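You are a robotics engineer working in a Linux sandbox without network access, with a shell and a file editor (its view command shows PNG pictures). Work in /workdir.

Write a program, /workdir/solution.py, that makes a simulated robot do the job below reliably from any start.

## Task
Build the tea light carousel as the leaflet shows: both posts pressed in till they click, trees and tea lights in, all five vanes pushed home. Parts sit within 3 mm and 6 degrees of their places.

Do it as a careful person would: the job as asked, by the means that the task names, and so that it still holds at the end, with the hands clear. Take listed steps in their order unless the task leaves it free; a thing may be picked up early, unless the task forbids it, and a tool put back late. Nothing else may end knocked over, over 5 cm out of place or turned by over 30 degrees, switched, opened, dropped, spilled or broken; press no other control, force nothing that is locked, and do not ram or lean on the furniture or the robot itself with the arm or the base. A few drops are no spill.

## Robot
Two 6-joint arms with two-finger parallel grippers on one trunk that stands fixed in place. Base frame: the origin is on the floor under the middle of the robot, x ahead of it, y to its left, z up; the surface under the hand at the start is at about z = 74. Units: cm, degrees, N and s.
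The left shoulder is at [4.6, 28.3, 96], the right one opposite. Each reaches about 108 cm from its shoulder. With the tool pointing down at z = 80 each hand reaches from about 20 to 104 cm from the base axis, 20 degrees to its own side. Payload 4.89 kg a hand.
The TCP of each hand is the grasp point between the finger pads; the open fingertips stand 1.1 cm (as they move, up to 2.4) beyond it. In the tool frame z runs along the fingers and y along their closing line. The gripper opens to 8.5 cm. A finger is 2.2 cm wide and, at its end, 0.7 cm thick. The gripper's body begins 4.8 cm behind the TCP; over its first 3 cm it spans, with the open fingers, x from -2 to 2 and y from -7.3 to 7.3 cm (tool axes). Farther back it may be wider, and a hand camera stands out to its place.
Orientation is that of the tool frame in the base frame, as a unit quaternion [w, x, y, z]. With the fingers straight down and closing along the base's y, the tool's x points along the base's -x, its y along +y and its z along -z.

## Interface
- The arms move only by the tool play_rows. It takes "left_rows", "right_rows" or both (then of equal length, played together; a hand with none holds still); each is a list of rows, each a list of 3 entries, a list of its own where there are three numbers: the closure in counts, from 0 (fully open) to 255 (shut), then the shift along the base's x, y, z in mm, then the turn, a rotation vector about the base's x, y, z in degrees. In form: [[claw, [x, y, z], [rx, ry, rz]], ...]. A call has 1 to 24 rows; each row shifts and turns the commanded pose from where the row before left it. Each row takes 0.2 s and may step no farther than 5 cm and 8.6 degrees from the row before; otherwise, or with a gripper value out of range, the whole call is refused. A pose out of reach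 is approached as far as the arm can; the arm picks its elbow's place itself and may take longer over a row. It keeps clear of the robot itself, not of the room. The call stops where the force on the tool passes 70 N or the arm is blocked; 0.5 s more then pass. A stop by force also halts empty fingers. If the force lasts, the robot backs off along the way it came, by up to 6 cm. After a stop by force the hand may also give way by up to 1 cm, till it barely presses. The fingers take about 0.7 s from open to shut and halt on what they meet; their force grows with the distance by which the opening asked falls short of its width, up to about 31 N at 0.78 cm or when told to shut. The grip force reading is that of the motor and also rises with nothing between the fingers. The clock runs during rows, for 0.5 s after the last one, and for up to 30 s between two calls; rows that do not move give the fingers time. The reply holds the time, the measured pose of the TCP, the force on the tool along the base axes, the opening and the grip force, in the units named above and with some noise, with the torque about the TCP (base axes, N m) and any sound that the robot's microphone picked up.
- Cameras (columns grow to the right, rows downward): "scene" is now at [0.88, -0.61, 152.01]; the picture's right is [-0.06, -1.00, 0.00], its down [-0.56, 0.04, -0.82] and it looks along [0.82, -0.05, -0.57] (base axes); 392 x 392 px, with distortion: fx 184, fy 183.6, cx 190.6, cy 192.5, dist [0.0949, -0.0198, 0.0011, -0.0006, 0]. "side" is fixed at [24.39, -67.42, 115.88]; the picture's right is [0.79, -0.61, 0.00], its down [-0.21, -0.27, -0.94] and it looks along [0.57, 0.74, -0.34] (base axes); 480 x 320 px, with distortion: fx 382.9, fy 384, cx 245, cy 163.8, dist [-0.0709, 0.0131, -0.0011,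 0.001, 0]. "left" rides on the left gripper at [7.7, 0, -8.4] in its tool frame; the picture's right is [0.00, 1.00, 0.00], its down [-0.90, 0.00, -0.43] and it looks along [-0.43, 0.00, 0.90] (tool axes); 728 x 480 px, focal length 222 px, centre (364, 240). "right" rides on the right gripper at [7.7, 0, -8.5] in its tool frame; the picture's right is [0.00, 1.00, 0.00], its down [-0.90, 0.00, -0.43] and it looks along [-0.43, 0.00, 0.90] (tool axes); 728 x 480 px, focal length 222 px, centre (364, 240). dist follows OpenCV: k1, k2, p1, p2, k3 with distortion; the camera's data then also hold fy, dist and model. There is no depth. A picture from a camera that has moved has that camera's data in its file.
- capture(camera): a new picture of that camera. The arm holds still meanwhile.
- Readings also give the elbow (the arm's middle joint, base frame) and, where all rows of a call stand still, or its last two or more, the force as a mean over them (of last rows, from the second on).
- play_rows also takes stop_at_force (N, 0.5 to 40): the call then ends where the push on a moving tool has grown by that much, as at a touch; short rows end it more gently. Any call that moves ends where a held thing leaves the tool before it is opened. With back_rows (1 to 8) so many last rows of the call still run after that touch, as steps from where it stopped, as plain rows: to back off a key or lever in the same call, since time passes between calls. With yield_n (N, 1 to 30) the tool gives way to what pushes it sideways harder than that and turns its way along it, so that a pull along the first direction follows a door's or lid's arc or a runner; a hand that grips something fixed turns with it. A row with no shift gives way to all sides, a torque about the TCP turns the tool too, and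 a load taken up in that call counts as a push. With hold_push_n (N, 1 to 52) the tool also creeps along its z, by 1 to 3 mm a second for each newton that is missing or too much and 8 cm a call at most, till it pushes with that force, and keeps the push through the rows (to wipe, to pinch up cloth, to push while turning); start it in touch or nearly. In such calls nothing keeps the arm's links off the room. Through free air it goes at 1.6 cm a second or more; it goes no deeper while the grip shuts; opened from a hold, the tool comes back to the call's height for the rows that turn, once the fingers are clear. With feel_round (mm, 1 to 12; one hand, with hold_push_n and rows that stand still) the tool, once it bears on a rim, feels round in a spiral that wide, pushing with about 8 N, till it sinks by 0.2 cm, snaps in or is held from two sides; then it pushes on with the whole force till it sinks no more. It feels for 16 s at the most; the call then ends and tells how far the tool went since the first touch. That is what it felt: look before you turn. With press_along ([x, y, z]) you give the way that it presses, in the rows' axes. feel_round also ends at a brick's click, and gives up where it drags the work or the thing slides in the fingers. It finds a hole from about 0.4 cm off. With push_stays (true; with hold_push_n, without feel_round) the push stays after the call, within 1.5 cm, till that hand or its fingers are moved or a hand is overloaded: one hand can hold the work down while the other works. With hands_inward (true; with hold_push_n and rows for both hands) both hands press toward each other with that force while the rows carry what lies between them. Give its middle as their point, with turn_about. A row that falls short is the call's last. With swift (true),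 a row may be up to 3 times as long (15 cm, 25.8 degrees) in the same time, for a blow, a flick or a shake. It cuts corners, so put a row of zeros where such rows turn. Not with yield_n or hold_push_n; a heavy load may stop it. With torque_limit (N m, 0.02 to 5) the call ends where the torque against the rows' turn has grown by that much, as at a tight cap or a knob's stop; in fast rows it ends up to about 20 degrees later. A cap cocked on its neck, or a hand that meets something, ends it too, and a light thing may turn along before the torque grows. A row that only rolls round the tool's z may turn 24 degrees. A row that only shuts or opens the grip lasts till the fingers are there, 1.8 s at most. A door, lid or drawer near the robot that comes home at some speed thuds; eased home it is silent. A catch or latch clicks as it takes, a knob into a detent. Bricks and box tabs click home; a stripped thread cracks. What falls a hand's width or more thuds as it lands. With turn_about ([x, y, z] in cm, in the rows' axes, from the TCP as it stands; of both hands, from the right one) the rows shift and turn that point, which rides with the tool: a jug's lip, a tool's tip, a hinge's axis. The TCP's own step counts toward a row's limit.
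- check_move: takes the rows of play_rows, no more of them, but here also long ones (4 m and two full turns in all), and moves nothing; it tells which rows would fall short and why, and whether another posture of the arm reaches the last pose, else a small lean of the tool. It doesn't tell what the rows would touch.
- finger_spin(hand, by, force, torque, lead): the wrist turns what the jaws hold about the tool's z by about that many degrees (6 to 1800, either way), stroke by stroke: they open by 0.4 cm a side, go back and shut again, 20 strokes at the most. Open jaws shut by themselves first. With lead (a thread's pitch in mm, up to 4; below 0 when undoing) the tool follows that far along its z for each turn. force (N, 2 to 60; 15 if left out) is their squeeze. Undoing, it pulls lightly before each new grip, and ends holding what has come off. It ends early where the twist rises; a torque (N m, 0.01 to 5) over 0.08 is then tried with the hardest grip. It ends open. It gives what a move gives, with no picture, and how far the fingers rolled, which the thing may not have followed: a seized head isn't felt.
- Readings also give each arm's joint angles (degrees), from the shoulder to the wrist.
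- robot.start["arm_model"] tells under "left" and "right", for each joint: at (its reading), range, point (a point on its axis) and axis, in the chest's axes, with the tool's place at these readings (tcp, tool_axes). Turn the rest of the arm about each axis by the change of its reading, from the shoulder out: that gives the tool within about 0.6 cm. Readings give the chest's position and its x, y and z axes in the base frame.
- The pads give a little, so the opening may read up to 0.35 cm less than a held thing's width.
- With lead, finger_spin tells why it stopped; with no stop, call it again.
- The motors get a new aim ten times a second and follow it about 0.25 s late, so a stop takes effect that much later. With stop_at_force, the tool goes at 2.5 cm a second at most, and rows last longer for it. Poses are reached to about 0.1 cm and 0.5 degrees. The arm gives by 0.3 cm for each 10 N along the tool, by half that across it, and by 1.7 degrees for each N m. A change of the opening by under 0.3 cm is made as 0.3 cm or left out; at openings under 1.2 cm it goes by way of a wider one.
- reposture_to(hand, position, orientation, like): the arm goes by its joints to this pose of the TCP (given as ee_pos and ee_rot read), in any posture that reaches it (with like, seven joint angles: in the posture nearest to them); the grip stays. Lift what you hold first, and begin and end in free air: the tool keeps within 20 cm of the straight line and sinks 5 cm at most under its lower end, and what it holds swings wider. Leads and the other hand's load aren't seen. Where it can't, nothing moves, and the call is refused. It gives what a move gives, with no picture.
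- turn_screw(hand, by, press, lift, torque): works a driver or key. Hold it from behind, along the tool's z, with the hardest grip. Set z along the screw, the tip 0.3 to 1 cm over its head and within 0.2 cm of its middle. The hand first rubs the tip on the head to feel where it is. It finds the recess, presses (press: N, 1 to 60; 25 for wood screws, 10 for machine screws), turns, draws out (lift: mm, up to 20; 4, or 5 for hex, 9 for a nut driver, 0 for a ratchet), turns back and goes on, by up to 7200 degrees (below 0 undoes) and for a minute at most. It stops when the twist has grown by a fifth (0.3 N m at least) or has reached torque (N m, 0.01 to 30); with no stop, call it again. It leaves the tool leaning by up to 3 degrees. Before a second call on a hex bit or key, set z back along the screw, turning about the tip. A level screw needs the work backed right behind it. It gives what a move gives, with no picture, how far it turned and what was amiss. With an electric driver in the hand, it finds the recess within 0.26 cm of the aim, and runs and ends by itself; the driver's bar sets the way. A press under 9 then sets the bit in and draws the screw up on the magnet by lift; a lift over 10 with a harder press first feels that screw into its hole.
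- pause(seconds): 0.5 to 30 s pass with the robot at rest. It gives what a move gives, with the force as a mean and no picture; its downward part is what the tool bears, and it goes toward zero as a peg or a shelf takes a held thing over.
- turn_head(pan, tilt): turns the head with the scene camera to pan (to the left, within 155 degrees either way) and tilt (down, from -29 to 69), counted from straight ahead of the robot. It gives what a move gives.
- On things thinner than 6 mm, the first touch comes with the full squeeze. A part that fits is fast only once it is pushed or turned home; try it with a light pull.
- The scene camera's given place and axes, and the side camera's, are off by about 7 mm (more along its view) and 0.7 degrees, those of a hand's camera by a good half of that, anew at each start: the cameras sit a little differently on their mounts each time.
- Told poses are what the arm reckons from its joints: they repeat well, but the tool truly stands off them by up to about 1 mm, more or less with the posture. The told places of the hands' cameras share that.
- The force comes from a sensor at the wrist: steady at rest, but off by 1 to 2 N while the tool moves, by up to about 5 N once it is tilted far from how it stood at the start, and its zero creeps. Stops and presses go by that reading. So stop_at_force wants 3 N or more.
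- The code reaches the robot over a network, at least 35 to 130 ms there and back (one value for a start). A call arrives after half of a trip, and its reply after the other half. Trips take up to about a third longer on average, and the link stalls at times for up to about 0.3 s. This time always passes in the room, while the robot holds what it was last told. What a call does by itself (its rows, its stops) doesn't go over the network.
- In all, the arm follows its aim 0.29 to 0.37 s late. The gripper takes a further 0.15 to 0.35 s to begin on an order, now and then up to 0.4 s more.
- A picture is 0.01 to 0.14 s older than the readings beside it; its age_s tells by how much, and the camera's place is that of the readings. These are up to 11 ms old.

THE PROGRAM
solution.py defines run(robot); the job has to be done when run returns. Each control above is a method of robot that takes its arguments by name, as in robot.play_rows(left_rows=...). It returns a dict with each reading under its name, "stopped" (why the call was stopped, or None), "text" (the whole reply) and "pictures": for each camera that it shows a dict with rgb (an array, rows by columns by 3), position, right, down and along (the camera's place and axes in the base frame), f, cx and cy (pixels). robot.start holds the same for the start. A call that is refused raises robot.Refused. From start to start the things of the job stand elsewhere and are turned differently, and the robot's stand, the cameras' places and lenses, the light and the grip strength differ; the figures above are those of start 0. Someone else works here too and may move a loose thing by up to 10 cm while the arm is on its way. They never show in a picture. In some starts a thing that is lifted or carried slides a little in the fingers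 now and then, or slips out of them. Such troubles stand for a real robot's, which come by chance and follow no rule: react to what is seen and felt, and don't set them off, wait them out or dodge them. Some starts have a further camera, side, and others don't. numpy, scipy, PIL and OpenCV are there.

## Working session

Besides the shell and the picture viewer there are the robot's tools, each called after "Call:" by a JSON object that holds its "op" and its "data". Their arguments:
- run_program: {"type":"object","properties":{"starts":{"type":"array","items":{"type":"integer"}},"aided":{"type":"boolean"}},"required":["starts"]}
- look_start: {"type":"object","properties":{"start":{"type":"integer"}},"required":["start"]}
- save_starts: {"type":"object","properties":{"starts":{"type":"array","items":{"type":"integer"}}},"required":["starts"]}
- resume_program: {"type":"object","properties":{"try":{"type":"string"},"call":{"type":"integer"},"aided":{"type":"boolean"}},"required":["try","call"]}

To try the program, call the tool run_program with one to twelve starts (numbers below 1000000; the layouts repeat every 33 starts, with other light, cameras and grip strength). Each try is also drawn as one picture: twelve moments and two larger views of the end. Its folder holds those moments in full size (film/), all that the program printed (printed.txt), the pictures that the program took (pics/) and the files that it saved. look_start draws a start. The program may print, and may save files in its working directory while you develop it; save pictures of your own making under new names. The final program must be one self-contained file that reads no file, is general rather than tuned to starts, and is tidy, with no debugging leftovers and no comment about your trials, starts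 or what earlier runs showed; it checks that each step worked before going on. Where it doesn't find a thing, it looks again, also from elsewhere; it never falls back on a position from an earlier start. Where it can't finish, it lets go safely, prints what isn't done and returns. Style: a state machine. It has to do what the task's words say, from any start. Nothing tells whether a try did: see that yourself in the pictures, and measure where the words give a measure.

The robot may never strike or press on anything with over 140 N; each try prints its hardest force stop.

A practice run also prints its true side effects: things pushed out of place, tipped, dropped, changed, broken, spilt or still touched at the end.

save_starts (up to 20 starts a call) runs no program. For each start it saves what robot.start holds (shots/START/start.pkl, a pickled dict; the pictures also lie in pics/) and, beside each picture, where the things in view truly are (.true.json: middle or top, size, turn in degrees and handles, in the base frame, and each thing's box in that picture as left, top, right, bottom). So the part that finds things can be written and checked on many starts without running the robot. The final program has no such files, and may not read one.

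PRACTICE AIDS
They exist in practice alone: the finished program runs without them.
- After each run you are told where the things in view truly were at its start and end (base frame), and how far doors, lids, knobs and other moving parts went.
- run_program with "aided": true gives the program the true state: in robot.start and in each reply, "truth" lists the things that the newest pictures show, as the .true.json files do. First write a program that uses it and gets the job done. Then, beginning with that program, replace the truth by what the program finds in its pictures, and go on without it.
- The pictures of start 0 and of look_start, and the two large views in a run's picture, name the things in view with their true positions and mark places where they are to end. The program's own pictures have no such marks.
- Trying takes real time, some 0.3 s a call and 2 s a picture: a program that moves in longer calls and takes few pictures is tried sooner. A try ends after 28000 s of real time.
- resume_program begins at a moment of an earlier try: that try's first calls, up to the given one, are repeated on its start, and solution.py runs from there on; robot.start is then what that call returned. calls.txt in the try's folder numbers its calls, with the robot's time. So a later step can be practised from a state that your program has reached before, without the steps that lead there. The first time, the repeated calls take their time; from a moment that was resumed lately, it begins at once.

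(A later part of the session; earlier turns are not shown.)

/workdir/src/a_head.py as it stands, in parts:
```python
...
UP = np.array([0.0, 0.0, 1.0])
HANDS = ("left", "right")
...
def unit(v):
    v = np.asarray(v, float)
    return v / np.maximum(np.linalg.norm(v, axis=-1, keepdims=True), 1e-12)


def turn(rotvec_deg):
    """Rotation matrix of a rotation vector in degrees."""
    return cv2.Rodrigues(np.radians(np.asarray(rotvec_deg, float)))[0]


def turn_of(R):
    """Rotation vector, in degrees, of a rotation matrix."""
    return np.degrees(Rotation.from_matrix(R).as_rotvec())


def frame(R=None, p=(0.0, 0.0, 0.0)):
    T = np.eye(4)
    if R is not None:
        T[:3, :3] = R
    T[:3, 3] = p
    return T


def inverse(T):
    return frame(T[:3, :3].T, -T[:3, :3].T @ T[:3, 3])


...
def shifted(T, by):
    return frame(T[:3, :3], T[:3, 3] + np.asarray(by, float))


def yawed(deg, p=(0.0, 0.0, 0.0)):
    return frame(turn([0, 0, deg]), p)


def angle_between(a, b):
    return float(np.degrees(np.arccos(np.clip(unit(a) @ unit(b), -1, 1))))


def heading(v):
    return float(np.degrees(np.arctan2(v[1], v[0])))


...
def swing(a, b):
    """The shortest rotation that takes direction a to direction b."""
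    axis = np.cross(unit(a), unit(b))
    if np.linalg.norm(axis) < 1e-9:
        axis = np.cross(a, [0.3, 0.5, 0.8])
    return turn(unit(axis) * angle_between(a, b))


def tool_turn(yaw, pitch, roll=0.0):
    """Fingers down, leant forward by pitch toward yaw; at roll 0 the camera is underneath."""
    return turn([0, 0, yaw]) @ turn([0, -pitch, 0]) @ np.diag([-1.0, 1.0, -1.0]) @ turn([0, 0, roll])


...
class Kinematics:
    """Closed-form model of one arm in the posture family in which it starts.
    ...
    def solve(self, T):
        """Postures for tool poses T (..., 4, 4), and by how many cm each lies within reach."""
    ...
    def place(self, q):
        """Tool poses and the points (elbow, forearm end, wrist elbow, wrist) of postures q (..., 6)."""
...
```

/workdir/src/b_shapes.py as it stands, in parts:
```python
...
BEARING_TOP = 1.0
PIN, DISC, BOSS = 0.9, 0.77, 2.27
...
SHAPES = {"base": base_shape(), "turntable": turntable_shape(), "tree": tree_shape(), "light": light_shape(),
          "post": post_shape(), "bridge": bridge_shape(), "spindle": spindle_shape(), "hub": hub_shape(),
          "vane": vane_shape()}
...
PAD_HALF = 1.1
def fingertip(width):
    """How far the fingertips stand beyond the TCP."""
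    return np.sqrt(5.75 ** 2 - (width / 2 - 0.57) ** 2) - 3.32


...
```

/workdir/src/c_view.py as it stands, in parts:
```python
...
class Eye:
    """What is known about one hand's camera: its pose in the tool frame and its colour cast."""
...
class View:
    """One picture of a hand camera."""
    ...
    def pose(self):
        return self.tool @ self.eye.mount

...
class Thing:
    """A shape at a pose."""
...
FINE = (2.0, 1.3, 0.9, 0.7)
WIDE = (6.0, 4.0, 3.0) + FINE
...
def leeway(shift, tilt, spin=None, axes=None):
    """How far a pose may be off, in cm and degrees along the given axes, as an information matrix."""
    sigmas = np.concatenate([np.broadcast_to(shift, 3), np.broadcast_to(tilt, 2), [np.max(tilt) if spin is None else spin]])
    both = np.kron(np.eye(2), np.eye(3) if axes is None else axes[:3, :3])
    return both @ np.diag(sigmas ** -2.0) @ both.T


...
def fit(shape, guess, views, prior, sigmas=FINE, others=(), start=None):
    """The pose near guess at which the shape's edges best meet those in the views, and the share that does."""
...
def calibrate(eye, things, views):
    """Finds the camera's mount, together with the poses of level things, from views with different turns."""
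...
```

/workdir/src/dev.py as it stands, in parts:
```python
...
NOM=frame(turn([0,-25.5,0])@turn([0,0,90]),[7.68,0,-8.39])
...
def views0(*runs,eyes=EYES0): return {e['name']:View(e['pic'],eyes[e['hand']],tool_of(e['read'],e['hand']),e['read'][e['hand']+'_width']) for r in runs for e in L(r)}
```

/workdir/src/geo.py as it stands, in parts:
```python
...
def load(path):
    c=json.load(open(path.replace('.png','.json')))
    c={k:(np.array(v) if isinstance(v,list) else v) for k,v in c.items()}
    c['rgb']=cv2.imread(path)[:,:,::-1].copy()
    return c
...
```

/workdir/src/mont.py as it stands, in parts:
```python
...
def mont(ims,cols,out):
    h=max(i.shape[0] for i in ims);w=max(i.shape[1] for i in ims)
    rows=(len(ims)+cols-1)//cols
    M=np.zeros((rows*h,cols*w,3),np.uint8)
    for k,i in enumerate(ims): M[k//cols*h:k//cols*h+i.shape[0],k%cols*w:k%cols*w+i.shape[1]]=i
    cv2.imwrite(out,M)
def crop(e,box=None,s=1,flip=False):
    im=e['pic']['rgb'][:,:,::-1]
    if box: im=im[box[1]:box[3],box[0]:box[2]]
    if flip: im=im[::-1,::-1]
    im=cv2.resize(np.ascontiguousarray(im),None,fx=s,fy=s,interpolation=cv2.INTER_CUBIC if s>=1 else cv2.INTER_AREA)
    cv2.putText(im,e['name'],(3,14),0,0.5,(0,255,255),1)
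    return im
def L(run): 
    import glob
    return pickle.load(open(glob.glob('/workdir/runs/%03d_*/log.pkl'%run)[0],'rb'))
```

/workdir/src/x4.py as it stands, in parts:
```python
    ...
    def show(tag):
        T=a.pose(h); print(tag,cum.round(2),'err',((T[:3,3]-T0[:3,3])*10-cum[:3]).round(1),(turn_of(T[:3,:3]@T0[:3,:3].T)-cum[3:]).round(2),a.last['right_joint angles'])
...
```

View /workdir/start0/pics/000_scene.png

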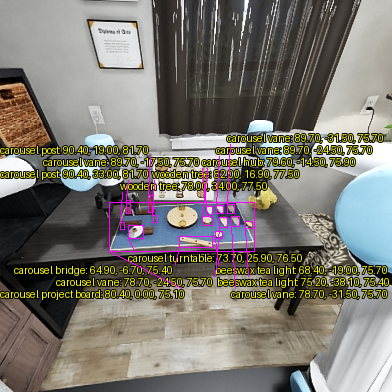

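View /workdir/start0/pics/000_left.png

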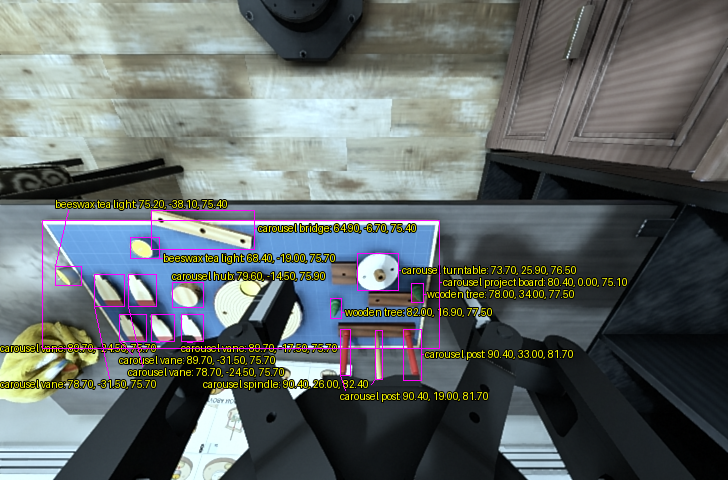

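View /workdir/start0/pics/000_right.png

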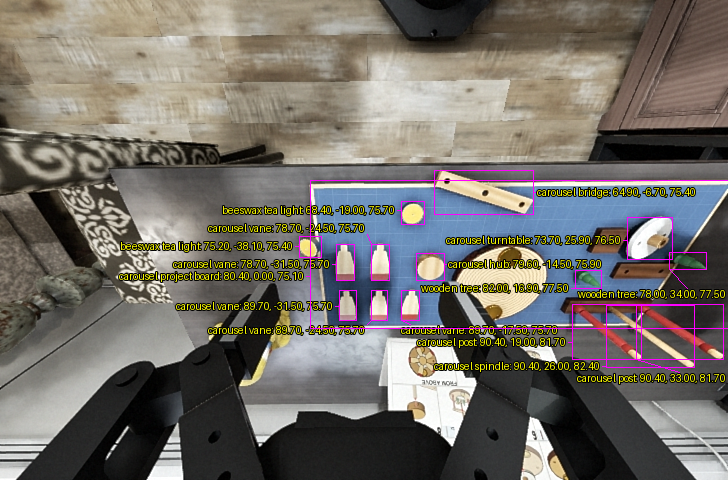

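```bash
cd /workdir; cat src/x3.py src/mont.py; ls shots/0 shots/0/pics; python3 -c "
import json
for c in ['scene']:
    d=json.load(open('shots/0/pics/000_%s.true.json'%c))
    for t in (d if isinstance(d,list) else d['things']): print(t)
"
```

```text
def run(robot):
    a=A(robot)
    h='right'
    a.v=True
    for d in (0,0,0.2,0.2,0.2,0.5,0.5,-0.5,-0.5,1,-1,0,0):
        a.rows(h,[[0,[d,d,d],[0,0,0]]])
    a.last=robot.pause(seconds=1); print(short(a.last,h))
    for d in (0.2,0.2,-0.2,-0.2):
        a.rows(h,[[0,[0,0,0],[d,0,d]]]); print(a.last['right_ee_rot'],a.snap(h,'small')['along'])
    a.v=False; a.log=[]
    C=np.array([83.9,0,77])
    for h,sg in (('right',1),('left',-1)):
        for i,(yaw,pitch,roll,dist,up) in enumerate([(0,10,0,20,20),(20,30,0,18,14),(20,45,0,16,14),(-20,35,0,17,18),(50,35,0,17,18),(25,25,70,19,18),(25,35,150,19,14),(25,50,150,16,14),(25,35,150,24,20),(25,25,0,24,20),(25,25,-70,19,18),(25,35,-150,19,14),(25,45,-150,15,14),(25,25,0,24,30)]):
            T=a.lookpose(C,tool_turn(sg*yaw,pitch,sg*roll),dist,up)
            print(h,i,T[:3,3].round(1),a.k[h].solve(T))
            if a.k[h].solve(T)[1]<0: continue
            if T[2,3]<83: continue
            a.go(h,T,over=92 if h=='left' else 88); a.snap(h,'cal%s%d'%(h[0],i))
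        a.go(h,frame(tool_turn(0,0),[62,-28*sg,102]),over=96)
    a.go('left',frame(tool_turn(0,0),[66,14,100]))
    for i,roll in enumerate((0,90,-90)):
        a.go('left',frame(tool_turn(0,0,roll),[66,14,100]))
        T=a.lookpose([66,14,108],tool_turn(55,75,150),26,up=12)
        print(a.k['right'].solve(T))
        a.go('right',T); a.snap('right','grip%d'%i)
        if i==0:
            for c in (128,255): a.grip('left',c); a.snap('right','gripc%d'%c)
            a.grip('left',0)
    a.save()
import sys,pickle,cv2,numpy as np
def mont(ims,cols,out):
    h=max(i.shape[0] for i in ims);w=max(i.shape[1] for i in ims)
    rows=(len(ims)+cols-1)//cols
    M=np.zeros((rows*h,cols*w,3),np.uint8)
    for k,i in enumerate(ims): M[k//cols*h:k//cols*h+i.shape[0],k%cols*w:k%cols*w+i.shape[1]]=i
    cv2.imwrite(out,M)
def crop(e,box=None,s=1,flip=False):
    im=e['pic']['rgb'][:,:,::-1]
    if box: im=im[box[1]:box[3],box[0]:box[2]]
    if flip: im=im[::-1,::-1]
    im=cv2.resize(np.ascontiguousarray(im),None,fx=s,fy=s,interpolation=cv2.INTER_CUBIC if s>=1 else cv2.INTER_AREA)
    cv2.putText(im,e['name'],(3,14),0,0.5,(0,255,255),1)
    return im
def L(run): 
    import glob
    return pickle.load(open(glob.glob('/workdir/runs/%03d_*/log.pkl'%run)[0],'rb'))
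shots/0:
pics
start.pkl

shots/0/pics:
000_left.json
000_left.png
000_left.true.json
000_right.json
000_right.png
000_right.true.json
000_scene.json
000_scene.png
000_scene.true.json
000_side.json
000_side.png
000_side.true.json
{'name': 'carousel turntable', 'centre': [73.7, 25.9, 76.5], 'size': [8.3, 8.3, 3.2], 'yaw': 100.0, 'tilt': 13, 'foot_top_z': [73.8, 79.2], 'box': [128, 225, 143, 238]}
{'name': 'wooden tree', 'centre': [78.0, 34.0, 77.5], 'size': [2.2, 2.1, 5.2], 'yaw': 178.0, 'tilt': 0, 'foot_top_z': [74.9, 80.0], 'box': [120, 222, 124, 229]}
{'name': 'beeswax tea light', 'centre': [68.4, -19.0, 75.7], 'size': [3.8, 3.7, 1.6], 'yaw': -90.0, 'tilt': 0, 'foot_top_z': [74.9, 76.5], 'box': [215, 231, 222, 238]}
{'name': 'wooden tree', 'centre': [82.0, 16.9, 77.5], 'size': [2.2, 2.1, 5.2], 'yaw': 5.0, 'tilt': 0, 'foot_top_z': [74.9, 80.0], 'box': [152, 215, 156, 222]}
{'name': 'beeswax tea light', 'centre': [75.2, -38.1, 75.4], 'size': [3.8, 3.7, 1.6], 'yaw': 61.0, 'tilt': 19, 'foot_top_z': [73.8, 77.0], 'box': [245, 221, 252, 228]}
{'name': 'carousel bridge', 'centre': [64.9, -6.7, 75.4], 'size': [17.4, 2.6, 1.0], 'yaw': -107.0, 'tilt': 0, 'foot_top_z': [74.9, 75.9], 'box': [179, 236, 212, 247]}
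{'name': 'carousel spindle', 'centre': [90.4, 26.0, 82.4], 'size': [1.0, 1.0, 15.0], 'yaw': -90.0, 'tilt': 0, 'foot_top_z': [74.9, 89.9]}
{'name': 'carousel hub', 'centre': [79.6, -14.5, 75.9], 'size': [5.1, 5.2, 2.0], 'yaw': -176.0, 'tilt': 0, 'foot_top_z': [74.9, 76.9], 'box': [202, 216, 212, 225]}
{'name': 'carousel vane', 'centre': [89.7, -17.5, 75.7], 'size': [8.2, 3.6, 0.3], 'yaw': 0.0, 'tilt': 0, 'foot_top_z': [75.6, 75.9], 'box': [206, 206, 212, 214]}
{'name': 'carousel vane', 'centre': [89.7, -24.5, 75.7], 'size': [8.2, 3.6, 0.3], 'yaw': 0.0, 'tilt': 0, 'foot_top_z': [75.6, 75.9], 'box': [216, 205, 223, 213]}
{'name': 'carousel vane', 'centre': [89.7, -31.5, 75.7], 'size': [8.2, 3.6, 0.3], 'yaw': 0.0, 'tilt': 0, 'foot_top_z': [75.6, 75.9], 'box': [227, 204, 234, 213]}
{'name': 'carousel vane', 'centre': [78.7, -24.5, 75.7], 'size': [8.2, 3.6, 0.3], 'yaw': 0.0, 'tilt': 0, 'foot_top_z': [75.6, 75.9], 'box': [219, 217, 227, 227]}
{'name': 'carousel vane', 'centre': [78.7, -31.5, 75.7], 'size': [8.2, 3.6, 0.3], 'yaw': 0.0, 'tilt': 0, 'foot_top_z': [75.6, 75.9], 'box': [231, 216, 239, 226]}
{'name': 'carousel post', 'centre': [90.4, 33.0, 81.7], 'size': [1.8, 1.8, 13.4], 'yaw': -90.0, 'tilt': 0, 'foot_top_z': [75.0, 88.4], 'box': [126, 200, 130, 213]}
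{'name': 'carousel post', 'centre': [90.4, 19.0, 81.7], 'size': [1.8, 1.8, 13.4], 'yaw': -90.0, 'tilt': 0, 'foot_top_z': [75.0, 88.4], 'box': [148, 195, 153, 212]}
{'name': 'carousel project board', 'centre': [80.4, 0.0, 75.1], 'size': [74.0, 34.0, 2.2], 'yaw': -90.0, 'tilt': 0, 'foot_top_z': [74.0, 76.2], 'box': [109, 202, 254, 251]}
```

```bash
cd /workdir; cat src/t_cal2.py; python3 src/t_cal2.py; python3 -c "
import json
for c in ['right','left','side']:
    d=json.load(open('shots/0/pics/000_%s.true.json'%c))
    print([t['name'] for t in d])
"; cat runs/007_start0/printed.txt | tail -30; ls runs/007_start0
```

```text
exec(open('/workdir/src/dev.py').read())
np.set_printoptions(suppress=True,linewidth=200)
l=L(6)
sh=Shape(0.08)
for y in(-7.2,7.2): sh.hole((0,y,0),.485)
sh.lathe([(.89,0),(.89,.98)],creases=(1,)); sh.hole((0,0,.98),.3)
NOM=frame(turn([0,-25.5,0])@turn([0,0,90]),[7.68,0,-8.39])
for h in HANDS:
  for ref in ('cam','ee','mix'):
    eye=Eye(); eye.mount=EYES0[h].mount.copy(); vs=[]
    for e in l:
        if not e['name'].startswith('cal'+h[0]): continue
        v=View(e['pic'],eye,8.5); r=e['read'];q=r[h+'_ee_rot']
        E=frame(Rotation.from_quat([*q[1:],q[0]]).as_matrix(),r[h+'_ee_pos'])
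        if ref=='ee': v.told=E@NOM
        if ref=='mix': v.told=frame(v.told[:3,:3]@NOM[:3,:3].T,E[:3,3])@NOM
        vs.append(v)
    T=frame(None,[83.9,0,76.85])
    for sg in (3,2,1.5,1,1,1):
        J=[];R=[]
        for v in vs:
            m=Match(sh,T,v,2.5*sg); g,w,loc,sl=m.residuals(T,sg); w=np.sqrt(w)
            sw=sl@v.pose[:3,:3].T; rel=m.points@T[:3,:3].T
            J.append(w[:,None]*np.hstack([sw,np.cross(rel,sw)*np.pi/180,-sl,-np.cross(loc,sl)*np.pi/180])); R.append(w*g)
        J=np.vstack(J);R=np.hstack(R); x=np.linalg.lstsq(J,R,rcond=None)[0]
        T=nudge(T,x[:6]); eye.mount=eye.mount@frame(turn(x[9:]),x[6:9])
    print(h,ref,'rms %.3f'%np.sqrt(np.mean((J@x-R)**2)),T[:3,3].round(3),turn_of(T[:3,:3]).round(2),eye.mount[:3,3].round(3),turn_of(eye.mount[:3,:3]).round(2))
big [1.75 1.75 1.75 0.   0.   0.  ] err [ 0.1 -0.1  0.4] [0. 0. 0.] [16.8, 40.0, 0.0, 84.6, 159.8, 88.1, -2.5]
big [2. 2. 2. 0. 0. 0.] err [-0.1 -0.2 -0.1] [0. 0. 0.] [16.8, 40.1, 0.0, 84.6, 159.9, 88.1, -2.4]
x [2.25 2.   2.   0.   0.   0.  ] err [-0.4 -0.6  0.1] [0. 0. 0.] [16.7, 40.0, 0.0, 84.7, 159.9, 88.1, -2.5]
x [2.5 2.  2.  0.  0.  0. ] err [ 0.3 -0.7  0.1] [0. 0. 0.] [16.7, 40.1, 0.0, 84.5, 159.8, 88.1, -2.5]
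x [2.75 2.   2.   0.   0.   0.  ] err [ 0.1 -0.7  0.1] [0. 0. 0.] [16.7, 40.1, 0.0, 84.5, 159.8, 88.1, -2.5]
x [3. 2. 2. 0. 0. 0.] err [-0.2 -0.7  0.1] [0. 0. 0.] [16.7, 40.1, 0.0, 84.5, 159.8, 88.1, -2.5]
x [3.25 2.   2.   0.   0.   0.  ] err [-0.4 -0.7  0.1] [0. 0. 0.] [16.7, 40.1, 0.0, 84.5, 159.8, 88.1, -2.5]
x [3.5 2.  2.  0.  0.  0. ] err [-0.7 -0.7  0.1] [0. 0. 0.] [16.7, 40.1, 0.0, 84.5, 159.8, 88.1, -2.5]
y [3.5  2.25 2.   0.   0.   0.  ] err [-0.7 -1.   0.1] [0. 0. 0.] [16.7, 40.1, 0.0, 84.5, 159.8, 88.1, -2.5]
y [3.5 2.5 2.  0.  0.  0. ] err [-0.6 -0.1 -0.1] [0. 0. 0.] [16.8, 40.2, 0.0, 84.4, 159.7, 88.1, -2.4]
y [3.5  2.75 2.   0.   0.   0.  ] err [-0.6 -0.3  0. ] [0. 0. 0.] [16.8, 40.2, 0.0, 84.4, 159.7, 88.1, -2.4]
y [3.5 3.  2.  0.  0.  0. ] err [-0.6 -0.6 -0.1] [0. 0. 0.] [16.8, 40.2, 0.0, 84.4, 159.7, 88.1, -2.4]
y [3.5  3.25 2.   0.   0.   0.  ] err [-0.6 -0.8 -0.1] [0. 0. 0.] [16.8, 40.2, 0.0, 84.4, 159.7, 88.1, -2.4]
y [3.5 3.5 2.  0.  0.  0. ] err [-0.6 -1.1 -0.1] [0. 0. 0.] [16.8, 40.2, 0.0, 84.4, 159.7, 88.1, -2.4]
z [3.5  3.5  2.25 0.   0.   0.  ] err [-0.6 -1.1 -0.3] [0. 0. 0.] [16.8, 40.2, 0.0, 84.4, 159.7, 88.1, -2.4]
z [3.5 3.5 2.5 0.  0.  0. ] err [-0.6 -1.1 -0.5] [0. 0. 0.] [16.8, 40.2, 0.0, 84.4, 159.7, 88.1, -2.4]
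z [3.5  3.5  2.75 0.   0.   0.  ] err [-0.6 -1.1 -0.8] [0. 0. 0.] [16.8, 40.2, 0.0, 84.4, 159.7, 88.1, -2.4]
z [3.5 3.5 3.  0.  0.  0. ] err [-0.6 -1.1 -1.1] [0. 0. 0.] [16.8, 40.2, 0.0, 84.4, 159.7, 88.1, -2.4]
z [3.5  3.5  3.25 0.   0.   0.  ] err [-0.7 -0.1 -0.1] [0. 0. 0.] [16.9, 40.2, 0.0, 84.2, 159.6, 88.2, -2.4]
z [3.5 3.5 3.5 0.  0.  0. ] err [-0.7 -0.1 -0.4] [0. 0. 0.] [16.9, 40.2, 0.0, 84.2, 159.6, 88.2, -2.4]
ry [3.5  3.5  3.5  0.   0.15 0.  ] err [-0.7 -0.1 -0.4] [ 0.   -0.15  0.  ] [16.9, 40.2, 0.0, 84.2, 159.6, 88.2, -2.4]
ry [3.5 3.5 3.5 0.  0.3 0. ] err [-0.7 -0.1 -0.4] [-0.07  0.28 -0.1 ] [16.8, 40.2, 0.0, 83.9, 158.8, 88.0, -2.3]
ry [3.5  3.5  3.5  0.   0.45 0.  ] err [-0.7 -0.1 -0.4] [-0.07  0.13 -0.1 ] [16.8, 40.2, 0.0, 84.0, 158.8, 88.0, -2.3]
ry [3.5 3.5 3.5 0.  0.6 0. ] err [-0.7 -0.1 -0.4] [-0.07 -0.02 -0.1 ] [16.8, 40.2, 0.0, 84.0, 158.8, 88.0, -2.3]
ry [3.5  3.5  3.5  0.   0.75 0.  ] err [-0.6 -0.1 -0.3] [0.03 0.32 0.09] [16.8, 40.1, 0.0, 83.6, 158.0, 87.8, -2.2]
RY [3.5 3.5 3.5 0.  0.9 0. ] err [-0.4 -0.8  0.1] [-0.31  0.26 -0.03] [16.8, 40.1, 0.0, 83.5, 157.6, 88.1, -2.4]
RY [3.5  3.5  3.5  0.   1.05 0.  ] err [-0.4 -0.6 -0.4] [-0.42  0.09 -0.06] [16.8, 40.2, 0.0, 83.4, 157.5, 88.2, -2.4]
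RY [3.5 3.5 3.5 0.  1.2 0. ] err [-0.3 -0.7 -0.2] [-0.47  0.19 -0.07] [16.8, 40.2, 0.0, 83.3, 157.2, 88.1, -2.3]
RY [3.5  3.5  3.5  0.   1.35 0.  ] err [-0.4 -0.6 -0.4] [-0.48  0.15 -0.06] [16.8, 40.2, 0.0, 83.2, 157.0, 88.2, -2.3]
RY [3.5 3.5 3.5 0.  1.5 0. ] err [-0.2 -0.7 -0.4] [-0.04  0.19 -0.03] [16.7, 40.1, 0.0, 83.2, 156.9, 87.6, -2.2]
calls.txt
film
film.png
pics
printed.txt
solution.pyTraceback (most recent call last):
  File "/workdir/src/t_cal2.py", line 10, in <module>
    eye=Eye(); eye.mount=EYES0[h].mount.copy(); vs=[]
TypeError: Eye.__init__() missing 1 required positional argument: 'mount'
Traceback (most recent call last):
  File "<string>", line 5, in <module>
    print([t['name'] for t in d])
           ~^^^^^^^^
TypeError: string indices must be integers, not 'str'
```

```bash
cd /workdir; cat > src/t_cal3.py <<'EOF'
exec(open('/workdir/src/dev.py').read())
for h in HANDS:
    eye=Eye(NOM.copy()); V=views0(6,eyes={'left':eye,'right':eye})
    vs=[v for n,v in V.items() if n.startswith('cal'+h[0])]
    b=Thing('base',frame(None,[83.9,0,76.87]))
    print(calibrate(eye,[b],vs),b.pose[:3,3].round(3),turn_of(b.pose[:3,:3]).round(2))
    d=inverse(NOM)@eye.mount; print(d[:3,3].round(3),turn_of(d[:3,:3]).round(3))
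e=L(6)[0]; 
t=e['truth']; print(type(t), t if not isinstance(t,list) else [x['name'] for x in t])
EOF
python3 src/t_cal3.py; cat shots/0/pics/000_right.true.json | head -c 600
```

```text
0.7859478927517399 [83.912  0.034 76.92 ] [ 0.   -0.02  0.12]
[-0.184  0.145 -0.964] [-0.161 -0.081 -0.363]
0.8333590800304385 [83.83   0.035 76.824] [-0.   -0.02  0.43]
[ 0.241 -0.134  0.092] [-0.03   0.205  0.227]
<class 'list'> ['carousel turntable', 'wooden tree', 'beeswax tea light', 'wooden tree', 'beeswax tea light', 'carousel bridge', 'carousel spindle', 'carousel hub', 'carousel vane', 'carousel vane', 'carousel vane', 'carousel vane', 'carousel vane', 'carousel post', 'carousel post', 'carousel base']
{"time_s": 0.0, "things": [{"name": "carousel turntable", "centre": [73.7, 25.9, 76.5], "size": [8.3, 8.3, 3.2], "yaw": 100.0, "tilt": 13, "foot_top_z": [73.8, 79.2], "box": [627, 217, 672, 259]}, {"name": "wooden tree", "centre": [78.0, 34.0, 77.5], "size": [2.2, 2.1, 5.2], "yaw": 178.0, "tilt": 0, "foot_top_z": [74.9, 80.0], "box": [669, 252, 706, 269]}, {"name": "beeswax tea light", "centre": [68.4, -19.0, 75.7], "size": [3.8, 3.7, 1.6], "yaw": -90.0, "tilt": 0, "foot_top_z": [74.9, 76.5], "box": [401, 201, 424, 224]}, {"name": "wooden tree", "centre": [82.0, 16.9, 77.5], "size": [2.2, 2.1,
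```

```bash
cd /workdir; cat > src/x_lib3.py <<'EOF'

import pickle,os
np.set_printoptions(suppress=True,linewidth=200,precision=2)
NOM=frame(turn([0,-25.5,0])@turn([0,0,90]),[7.68,0,-8.39])
EYES={h:Eye(NOM@frame(turn(m[3:]),m[:3])) for h,m in (('left',[-0.184,0.145,-0.964,-0.161,-0.081,-0.363]),('right',[0.241,-0.134,0.092,-0.03,0.205,0.227]))}
BASE={'left':frame(None,[83.912,0.034,76.92]),'right':frame(None,[83.83,0.035,76.824])}
def quat_matrix(q): return Rotation.from_quat([q[1],q[2],q[3],q[0]]).as_matrix()
def short(r,h):
    return '%s t%.1f p%s f%s tq%s w%.2f g%.1f stop=%s'%(h[0],r['time'],r[h+'_ee_pos'],r[h+'_force'],r[h+'_torque'],r[h+'_width'],r[h+'_grip_force'],r['stopped'])
STD=('time','left_','right_','chest','head','left joints','right joints')
def extra(r): return ' | '.join(l for l in r['text'].split('\n') if not l.startswith(STD))
def pp(T): return '%s rot %s tilt %.1f'%(T[:3,3].round(2),turn_of(T[:3,:3]).round(1),angle_between(T[:3,2],UP))
def claw_for(w): return int(np.clip(round((8.51-w)/0.0333),0,255))
Z=[0,0,0]
class A:
    def __init__(s,robot,claw=None):
        s.r=robot; s.last=robot.start; s.claw=claw or {'left':0,'right':0}; s.log=[]; s.v=False; s.n=0; s.truth=robot.start.get('truth')
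        start=robot.start if 'arm_model' in robot.start else pickle.load(open('/workdir/shots/0/start.pkl','rb'))
        s.k={h:Kinematics(start,h) for h in HANDS}
        if 'left_ee_pos' not in s.last: s.last=robot.pause(seconds=0.5); s.n+=1
        s.aim={h:s.pose(h) for h in HANDS}
    def pose(s,h): return frame(quat_matrix(s.last[h+'_ee_rot']),s.last[h+'_ee_pos'])
    def say(s,h,*a): print('#%d'%s.n,*a,short(s.last,h),extra(s.last))
    def rows(s,h,rows,**k):
        for i in range(0,len(rows),24):
            s.last=s.r.play_rows(**{h+'_rows':rows[i:i+24]},**k); s.n+=1
            for c,d,w in rows[i:i+24]: s.aim[h]=frame(turn(w)@s.aim[h][:3,:3],s.aim[h][:3,3]+np.array(d)/10)
            if s.v or extra(s.last) or s.last['stopped'] or k: s.say(h,'   ',k)
            if s.last['stopped'] or k: s.aim[h]=s.pose(h)
            if s.last['stopped']: break
        return s.last
    def torows(s,h,Ts,step=4.5):
        rows=[];T0=s.aim[h]
        for T in Ts:
            d=T[:3,3]-T0[:3,3]; w=turn_of(T[:3,:3]@T0[:3,:3].T)
            n=int(max(1,np.ceil(np.linalg.norm(d)/step),np.ceil(np.linalg.norm(w)/8.4)))
            rows+=[[s.claw[h],list(d*10/n),list(w/n)]]*n; T0=T
        return rows
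    def line(s,h,T,step=4.5,still=1,**k): return s.rows(h,s.torows(h,[T],step)+[[s.claw[h],Z,Z]]*(0 if k else still),**k)
    def jpath(s,h,T0,T1):
        q0,_=s.k[h].solve(T0); q1,m=s.k[h].solve(T1)
        if m<0: print('UNREACHABLE',m,T1[:3,3],q1)
        n=int(max(1,np.ceil(np.linalg.norm(T1[:3,3]-T0[:3,3])/4),np.ceil(np.abs(q1-q0)[3:].sum()/8)))
        return list(s.k[h].place(q0+(q1-q0)*np.linspace(0,1,n+1)[1:,None])[0])[:-1]+[T1]
    def go(s,h,T,over=None,still=1):
        T0=s.aim[h]; P=[]
        if over:
            a=shifted(T0,[0,0,max(0,over-T0[2,3])]); b=shifted(T,[0,0,max(0,over-T[2,3])])
            P=[a]+s.jpath(h,a,b)+[T]
        else: P=s.jpath(h,T0,T)
        s.rows(h,s.torows(h,P)+[[s.claw[h],Z,Z]]*still)
        e=s.pose(h)[:3,3]-T[:3,3]
        if np.linalg.norm(e)>0.12: print('   off by',e)
    def rel(s,h,d,**k): return s.line(h,shifted(s.aim[h],d),**k)
    def grip(s,h,c,n=2):
        s.claw[h]=c; return s.rows(h,[[c,Z,Z]]*n)
    def snap(s,h,name):
        r=s.r.capture(camera=h); p=r['pictures'][h]; s.n+=1; s.truth=r.get('truth')
        s.log.append(dict(name=name,hand=h,pic=p,read={k:v for k,v in s.last.items() if k not in('pictures',)},truth=r.get('truth')))
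        return View(p,EYES[h],s.pose(h),s.last[h+'_width'])
    def tr(s,word):
        for t in s.truth or []:
            if word in t['name']: print('   TRUE',t['name'],t['centre'],t.get('yaw'),t.get('tilt'),t.get('foot_top_z'))
    def save(s): pickle.dump(s.log,open('log.pkl','wb'))
    def lookpose(s,target,R,dist,up=14,side=0):
        a=np.radians(25.5-up); d=R@unit([-np.sin(a),np.tan(np.radians(side)),np.cos(a)])
        return frame(R,np.array(target)-dist*d-R@NOM[:3,3])
    def locate(s,h,kind,guess,looks,name,prior=None,over=None):
        vs=[]; th=Thing(kind,guess)
        for i,(yaw,pitch,roll,dist) in enumerate(looks):
            s.go(h,s.lookpose(th.middle,tool_turn(yaw,pitch,roll),dist),over=over); vs.append(s.snap(h,name+str(i)))
        T,sup=fit(SHAPES[kind],guess,vs,leeway(0.5,10) if prior is None else prior,WIDE)
        print('#%d'%s.n,'located',name,pp(T),'mid',Thing(kind,T).middle,'support %.2f'%sup); s.tr(kind)
        return T
def upright_grasp(P,az,pitch,roll,low,width,behind=0.3):
    """tool pose: the pad's lowest corner at height low (object frame), behind the axis"""
    z=P[:3,2]; F=frame(swing(UP,z),P[:3,3])
    R=tool_turn(az,pitch,roll); f=np.array([np.cos(np.radians(az)),np.sin(np.radians(az)),0]); p=np.radians(pitch)
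    corner=UP*low-f*behind
    tip=corner+PAD_HALF*(np.cos(p)*f+np.sin(p)*UP)
    return F@frame(R,tip-fingertip(width)*R[:,2])
EOF
cat > src/e1.py <<'EOF'

def run(robot):
    a=A(robot); h='left'
    try: job(a,h)
    finally: a.save()
def job(a,h):
    g=frame(None,[73.7,25.9,76.5-0.68])
    P=a.locate(h,'turntable',g,[(-10,30,0,17),(-10,20,150,17)],'turn',leeway(0.5,15,0.01),over=90)
    best=None
    V=[View(e['pic'],EYES[h],frame(quat_matrix(e['read'][h+'_ee_rot']),e['read'][h+'_ee_pos']),8.5) for e in a.log]
    for yaw in range(0,180,15):
        G=P@yawed(yaw); T,sup=fit(SHAPES['turntable'],G,V,leeway(0.3,3,10),FINE)
        if best is None or sup>best[0]: best=sup,T
    P=best[1]; print(best[0],pp(P))
    G=upright_grasp(P,-10,30,0,DISC+0.15,2.15)
    a.claw[h]=claw_for(4.0)
    a.go(h,shifted(G,P[:3,2]*3),over=88); a.line(h,G,step=1.5); a.say(h,'at'); a.snap(h,'pre')
    a.grip(h,255); a.say(h,'gripped'); v=a.snap(h,'gripped')
    a.rel(h,P[:3,2]*3,step=1); a.say(h,'lifted'); v=a.snap(h,'lifted')
    H=inverse(G)@P
    T,sup=fit(SHAPES['turntable'],v.tool@H,[v],leeway(0.1,2,3)); print('in hand',sup,pp(inverse(v.tool@H)@T)); H=inverse(v.tool)@T
    B=BASE[h]
    best=None
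    for yaw in range(0,360,5):
        goal=B@yawed(yaw,(0,0,BEARING_TOP+PIN+0.4)); Tt=goal@inverse(H); e=abs(heading(Tt[:3,2])+28)
        if best is None or e<best[0]: best=e,goal
    goal=best[1]
    a.go(h,shifted(goal@inverse(H),[0,0,1.5]),over=88); a.line(h,goal@inverse(H)); v=a.snap(h,'over')
    T,sup=fit(SHAPES['turntable'],v.tool@H,[v],leeway(0.1,2,3)); print('in hand',sup,pp(T)); a.tr('turntable')
    a.rel(h,[0,0,-1.8],step=0.15,stop_at_force=4); v=a.snap(h,'down'); a.tr('turntable'); a.tr('base')
    print('expected', pp(v.tool@H))
    T,sup=fit(SHAPES['turntable'],v.tool@H,[v],leeway(0.1,2,3)); print('in hand',sup,pp(T))
    a.grip(h,claw_for(4)); a.say(h,'open'); a.snap(h,'open'); a.tr('turntable')
    a.rel(h,[0,0,4]); 
    P=a.locate(h,'turntable',T,[(-28,40,0,17),(-28,30,150,17)],'turnset',leeway(0.3,5,10))
EOF
mk(){ cat src/a_head.py src/b_shapes.py src/c_view.py src/x_lib3.py src/$1.py > solution.py; }; declare -f mk > src/mk.sh; mk e1
```

```text
(no output)
```

Call:
{"op": "run_program", "data": {"starts": [0], "aided": true}}

```text
start 0: the program ran to its end; ended at 40 s after 25 calls; force stops 0; side effects: none; picture: runs/008_start0/film.png
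truly, at the start (base frame, cm): carousel turntable middle [73.7, 25.9, 76.5], turned 100.0 degrees; wooden tree middle [78.0, 34.0, 77.5], turned 178.0 degrees; beeswax tea light middle [68.4, -19.0, 75.7], turned -90.0 degrees; wooden tree middle [82.0, 16.9, 77.5], turned 5.0 degrees; beeswax tea light middle [75.2, -38.1, 75.4], turned 61.0 degrees; carousel bridge middle [64.9, -6.7, 75.4], turned -107.0 degrees; carousel spindle middle [90.4, 26.0, 82.4], turned -90.0 degrees; carousel hub middle [79.6, -14.5, 75.9], turned -176.0 degrees; carousel vane middle [89.7, -17.5, 75.7], turned 0.0 degrees; carousel vane middle [89.7, -24.5, 75.7], turned 0.0 degrees; carousel vane middle [89.7, -31.5, 75.7], turned 0.0 degrees; carousel vane middle [78.7, -24.5, 75.7], turned 0.0 degrees; carousel vane middle [78.7, -31.5, 75.7], turned 0.0 degrees; carousel post middle [90.4, 33.0, 81.7], turned -90.0 degrees; carousel post middle [90.4, 19.0, 81.7], turned -90.0 degrees; carousel project board middle [80.4, 0.0, 75.1], turned -90.0 degrees
truly, at the end (base frame, cm): carousel turntable middle [73.9, 26.2, 76.5], turned 113.0 degrees; wooden tree middle [78.0, 34.0, 77.5], turned 178.0 degrees; beeswax tea light middle [68.4, -19.0, 75.7], turned -90.0 degrees; wooden tree middle [82.0, 16.9, 77.5], turned 5.0 degrees; beeswax tea light middle [75.2, -38.1, 75.4], turned 61.0 degrees; carousel bridge middle [64.9, -6.7, 75.4], turned -107.0 degrees; carousel spindle middle [90.4, 26.0, 82.4], turned -90.0 degrees; carousel hub middle [79.6, -14.5, 75.9], turned -176.0 degrees; carousel vane middle [89.7, -17.5, 75.7], turned 0.0 degrees; carousel vane middle [89.7, -24.5, 75.7], turned 0.0 degrees; carousel vane middle [89.7, -31.5, 75.7], turned 0.0 degrees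; carousel vane middle [78.7, -24.5, 75.7], turned 0.0 degrees; carousel vane middle [78.7, -31.5, 75.7], turned 0.0 degrees; carousel post middle [90.4, 33.0, 81.7], turned -90.0 degrees; carousel post middle [90.4, 19.0, 81.7], turned -90.0 degrees; carousel project board middle [80.4, 0.0, 75.1], turned -90.0 degrees
#5 located turn [73.66 25.81 75.9 ] rot [-12.9   0.2  -0. ] tilt 12.9 mid [73.66 25.97 76.57] support 0.71
   TRUE carousel turntable [73.7, 25.9, 76.5] 100.0 13 [73.8, 79.2]
0.8251019611491273 [73.66 25.81 75.89] rot [-9.2 11.3 99. ] tilt 12.8
#8 at l t18.8 p[73.11, 26.72, 79.35] f[-1.1, 1.8, 1.0] tq[-0.16, -0.08, -0.09] w4.00 g0.0 stop=None 
#10 gripped l t20.6 p[73.12, 26.73, 79.38] f[-0.9, 2.0, 1.3] tq[-0.17, -0.12, -0.08] w2.05 g31.0 stop=None 
#12     {} l t22.4 p[73.16, 27.37, 82.29] f[-1.2, 1.1, 1.0] tq[-0.08, -0.09, -0.05] w0.00 g25.0 stop=stopped in row 5 (left hand): the held thing left the tool; the commanded pose is now the measured one stopped in row 5 (left hand): the held thing left the tool; the commanded pose is now the measured one
#12 lifted l t22.4 p[73.16, 27.37, 82.29] f[-1.2, 1.1, 1.0] tq[-0.08, -0.09, -0.05] w0.00 g25.0 stop=stopped in row 5 (left hand): the held thing left the tool; the commanded pose is now the measured one stopped in row 5 (left hand): the held thing left the tool; the commanded pose is now the measured one
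in hand 0.24069615881268033 [ 0.02 -0.11  0.19] rot [-1.5  1.1  0.6] tilt 1.9
in hand 0.24169865538614782 [83.78 -0.04 79.12] rot [ 3.9 -3.3 76.1] tilt 4.8
   TRUE carousel turntable [73.9, 26.2, 76.5] 113.0 13 [73.9, 79.2]
#17     {'stop_at_force': 4} l t30.2 p[83.37, 0.21, 80.79] f[-0.9, 2.2, 2.0] tq[-0.2, -0.01, -0.11] w0.00 g24.9 stop=None 
   TRUE carousel turntable [73.9, 26.2, 76.5] 113.0 13 [73.9, 79.2]
   TRUE carousel base [83.9, 0.0, 76.4] -90.0 0 [74.9, 77.9]
expected [83.89  0.02 77.41] rot [-0.  -0.1 80. ] tilt 0.1
in hand 0.2104368643327845 [83.9   0.08 77.32] rot [ 1.6 -0.6 77.5] tilt 1.5
#19 open l t32.3 p[83.37, 0.21, 80.79] f[-0.9, 2.0, 2.0] tq[-0.18, -0.01, -0.1] w4.00 g0.0 stop=None 
   TRUE carousel turntable [73.9, 26.2, 76.5] 113.0 13 [73.9, 79.2]
#25 located turnset [83.63  0.24 77.9 ] rot [-23.3   1.5  73.4] tilt 21.8 mid [83.49  0.46 78.53] support 0.25
   TRUE carousel turntable [73.9, 26.2, 76.5] 113.0 13 [73.9, 79.2]
```

```bash
cd /workdir; cat > src/show.py <<'EOF'
import sys
sys.path.insert(0,'/workdir/src')
from mont import *
run=int(sys.argv[1]); names=sys.argv[2].split(','); box=eval(sys.argv[3]) if len(sys.argv)>3 else None; s=float(sys.argv[4]) if len(sys.argv)>4 else 1; cols=int(sys.argv[5]) if len(sys.argv)>5 else 2
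l=L(run)
mont([crop(e,box,s) for e in l if names==['all'] or e['name'] in names],cols,'/workdir/v/show.png')
EOF
python3 src/show.py 8 turn0,pre,gripped,lifted "(214,120,514,340)" 2.4
```

```text
(no output)
```

View /workdir/v/show.png

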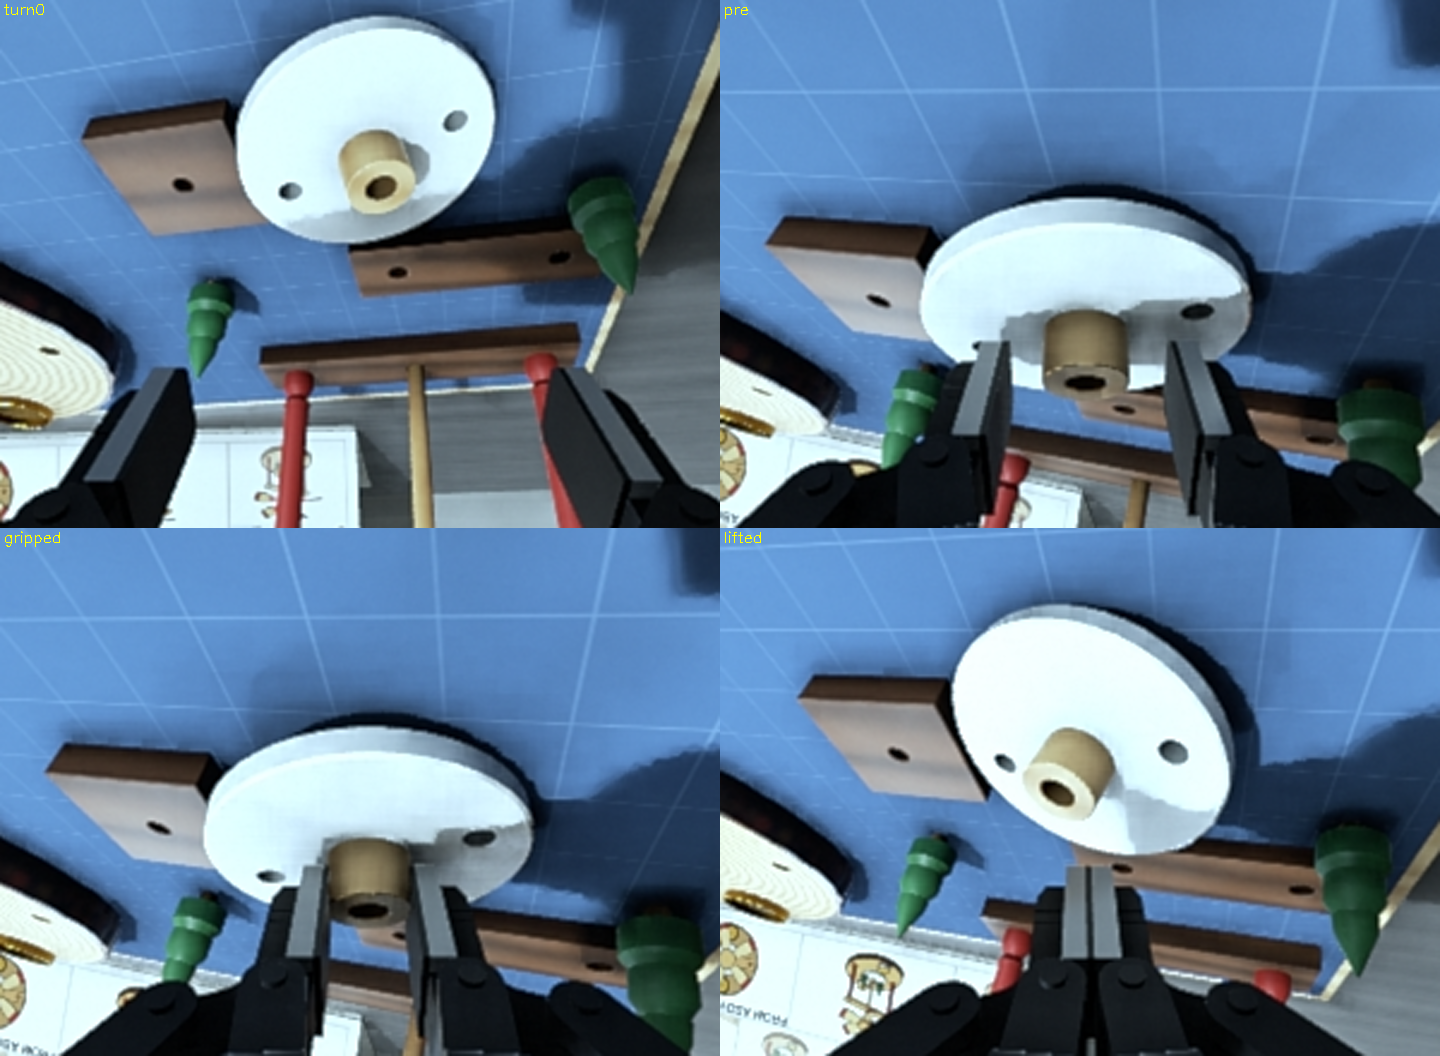

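```bash
cd /workdir; cat runs/008_start0/calls.txt | cut -c1-200; cat > src/e1.py <<'EOF'

def run(robot):
    a=A(robot,{'left':255,'right':0}); h='left'
    try: job(a,h)
    finally: a.save()
def job(a,h):
    a.grip(h,0)
    g=frame(turn([-9.2,11.3,99]),[73.86,26.1,75.89])@yawed(13)
    P=a.locate(h,'turntable',g,[(-10,30,0,17),(-10,20,-100,17)],'turn',leeway(0.5,15,10),over=86)
    G=upright_grasp(P,-10,30,0,DISC+0.15,2.15)
    a.claw[h]=claw_for(4.0)
    a.go(h,shifted(G,P[:3,2]*3),over=86); a.line(h,G,step=1.5); a.say(h,'at'); a.snap(h,'pre')
    a.grip(h,255); a.say(h,'gripped'); v=a.snap(h,'gripped')
    for i in range(3):
        a.rel(h,P[:3,2]*1,step=1); a.say(h,'lifted'); v=a.snap(h,'lifted'); a.tr('turntable')
    H=inverse(G)@P
    T,sup=fit(SHAPES['turntable'],v.tool@H,[v],leeway(0.1,2,3)); print('in hand',sup,pp(inverse(v.tool@H)@T)); H=inverse(v.tool)@T
    if sup<0.4: return
    B=BASE[h]
    best=None
    for yaw in range(0,360,5):
        goal=B@yawed(yaw,(0,0,BEARING_TOP+PIN+0.4)); Tt=goal@inverse(H); e=abs(heading(Tt[:3,2])+28)
        if best is None or e<best[0]: best=e,goal
    goal=best[1]
    a.go(h,shifted(goal@inverse(H),[0,0,1.5]),over=88); a.line(h,goal@inverse(H)); v=a.snap(h,'over')
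    T,sup=fit(SHAPES['turntable'],v.tool@H,[v],leeway(0.1,2,3)); print('in hand',sup,pp(T)); a.tr('turntable')
    a.rel(h,[0,0,-1.8],step=0.15,stop_at_force=4); v=a.snap(h,'down'); a.tr('turntable'); a.tr('base')
    print('expected', pp(v.tool@H))
    T,sup=fit(SHAPES['turntable'],v.tool@H,[v],leeway(0.1,2,3)); print('in hand',sup,pp(T))
    a.grip(h,claw_for(4)); a.say(h,'open'); a.snap(h,'open'); a.tr('turntable')
    a.rel(h,[0,0,4]); 
    P=a.locate(h,'turntable',T,[(-28,40,0,17),(-28,30,-100,17)],'turnset',leeway(0.3,5,10))
EOF
. src/mk.sh; mk e1
```

```text
1 2.7 s play_rows
2 2.8 s capture
3 8.5 s play_rows
4 9.4 s play_rows
5 9.6 s capture
6 16.0 s play_rows
7 17.3 s play_rows
8 18.8 s play_rows
9 18.9 s capture
10 20.6 s play_rows
11 20.8 s capture
12 22.4 s play_rows
13 22.5 s capture
14 25.9 s play_rows
15 27.0 s play_rows
16 27.1 s capture
17 30.2 s play_rows
18 30.4 s capture
19 32.3 s play_rows
20 32.5 s capture
21 33.6 s play_rows
22 34.9 s play_rows
23 35.0 s capture
24 40.1 s play_rows
25 40.2 s capture
```

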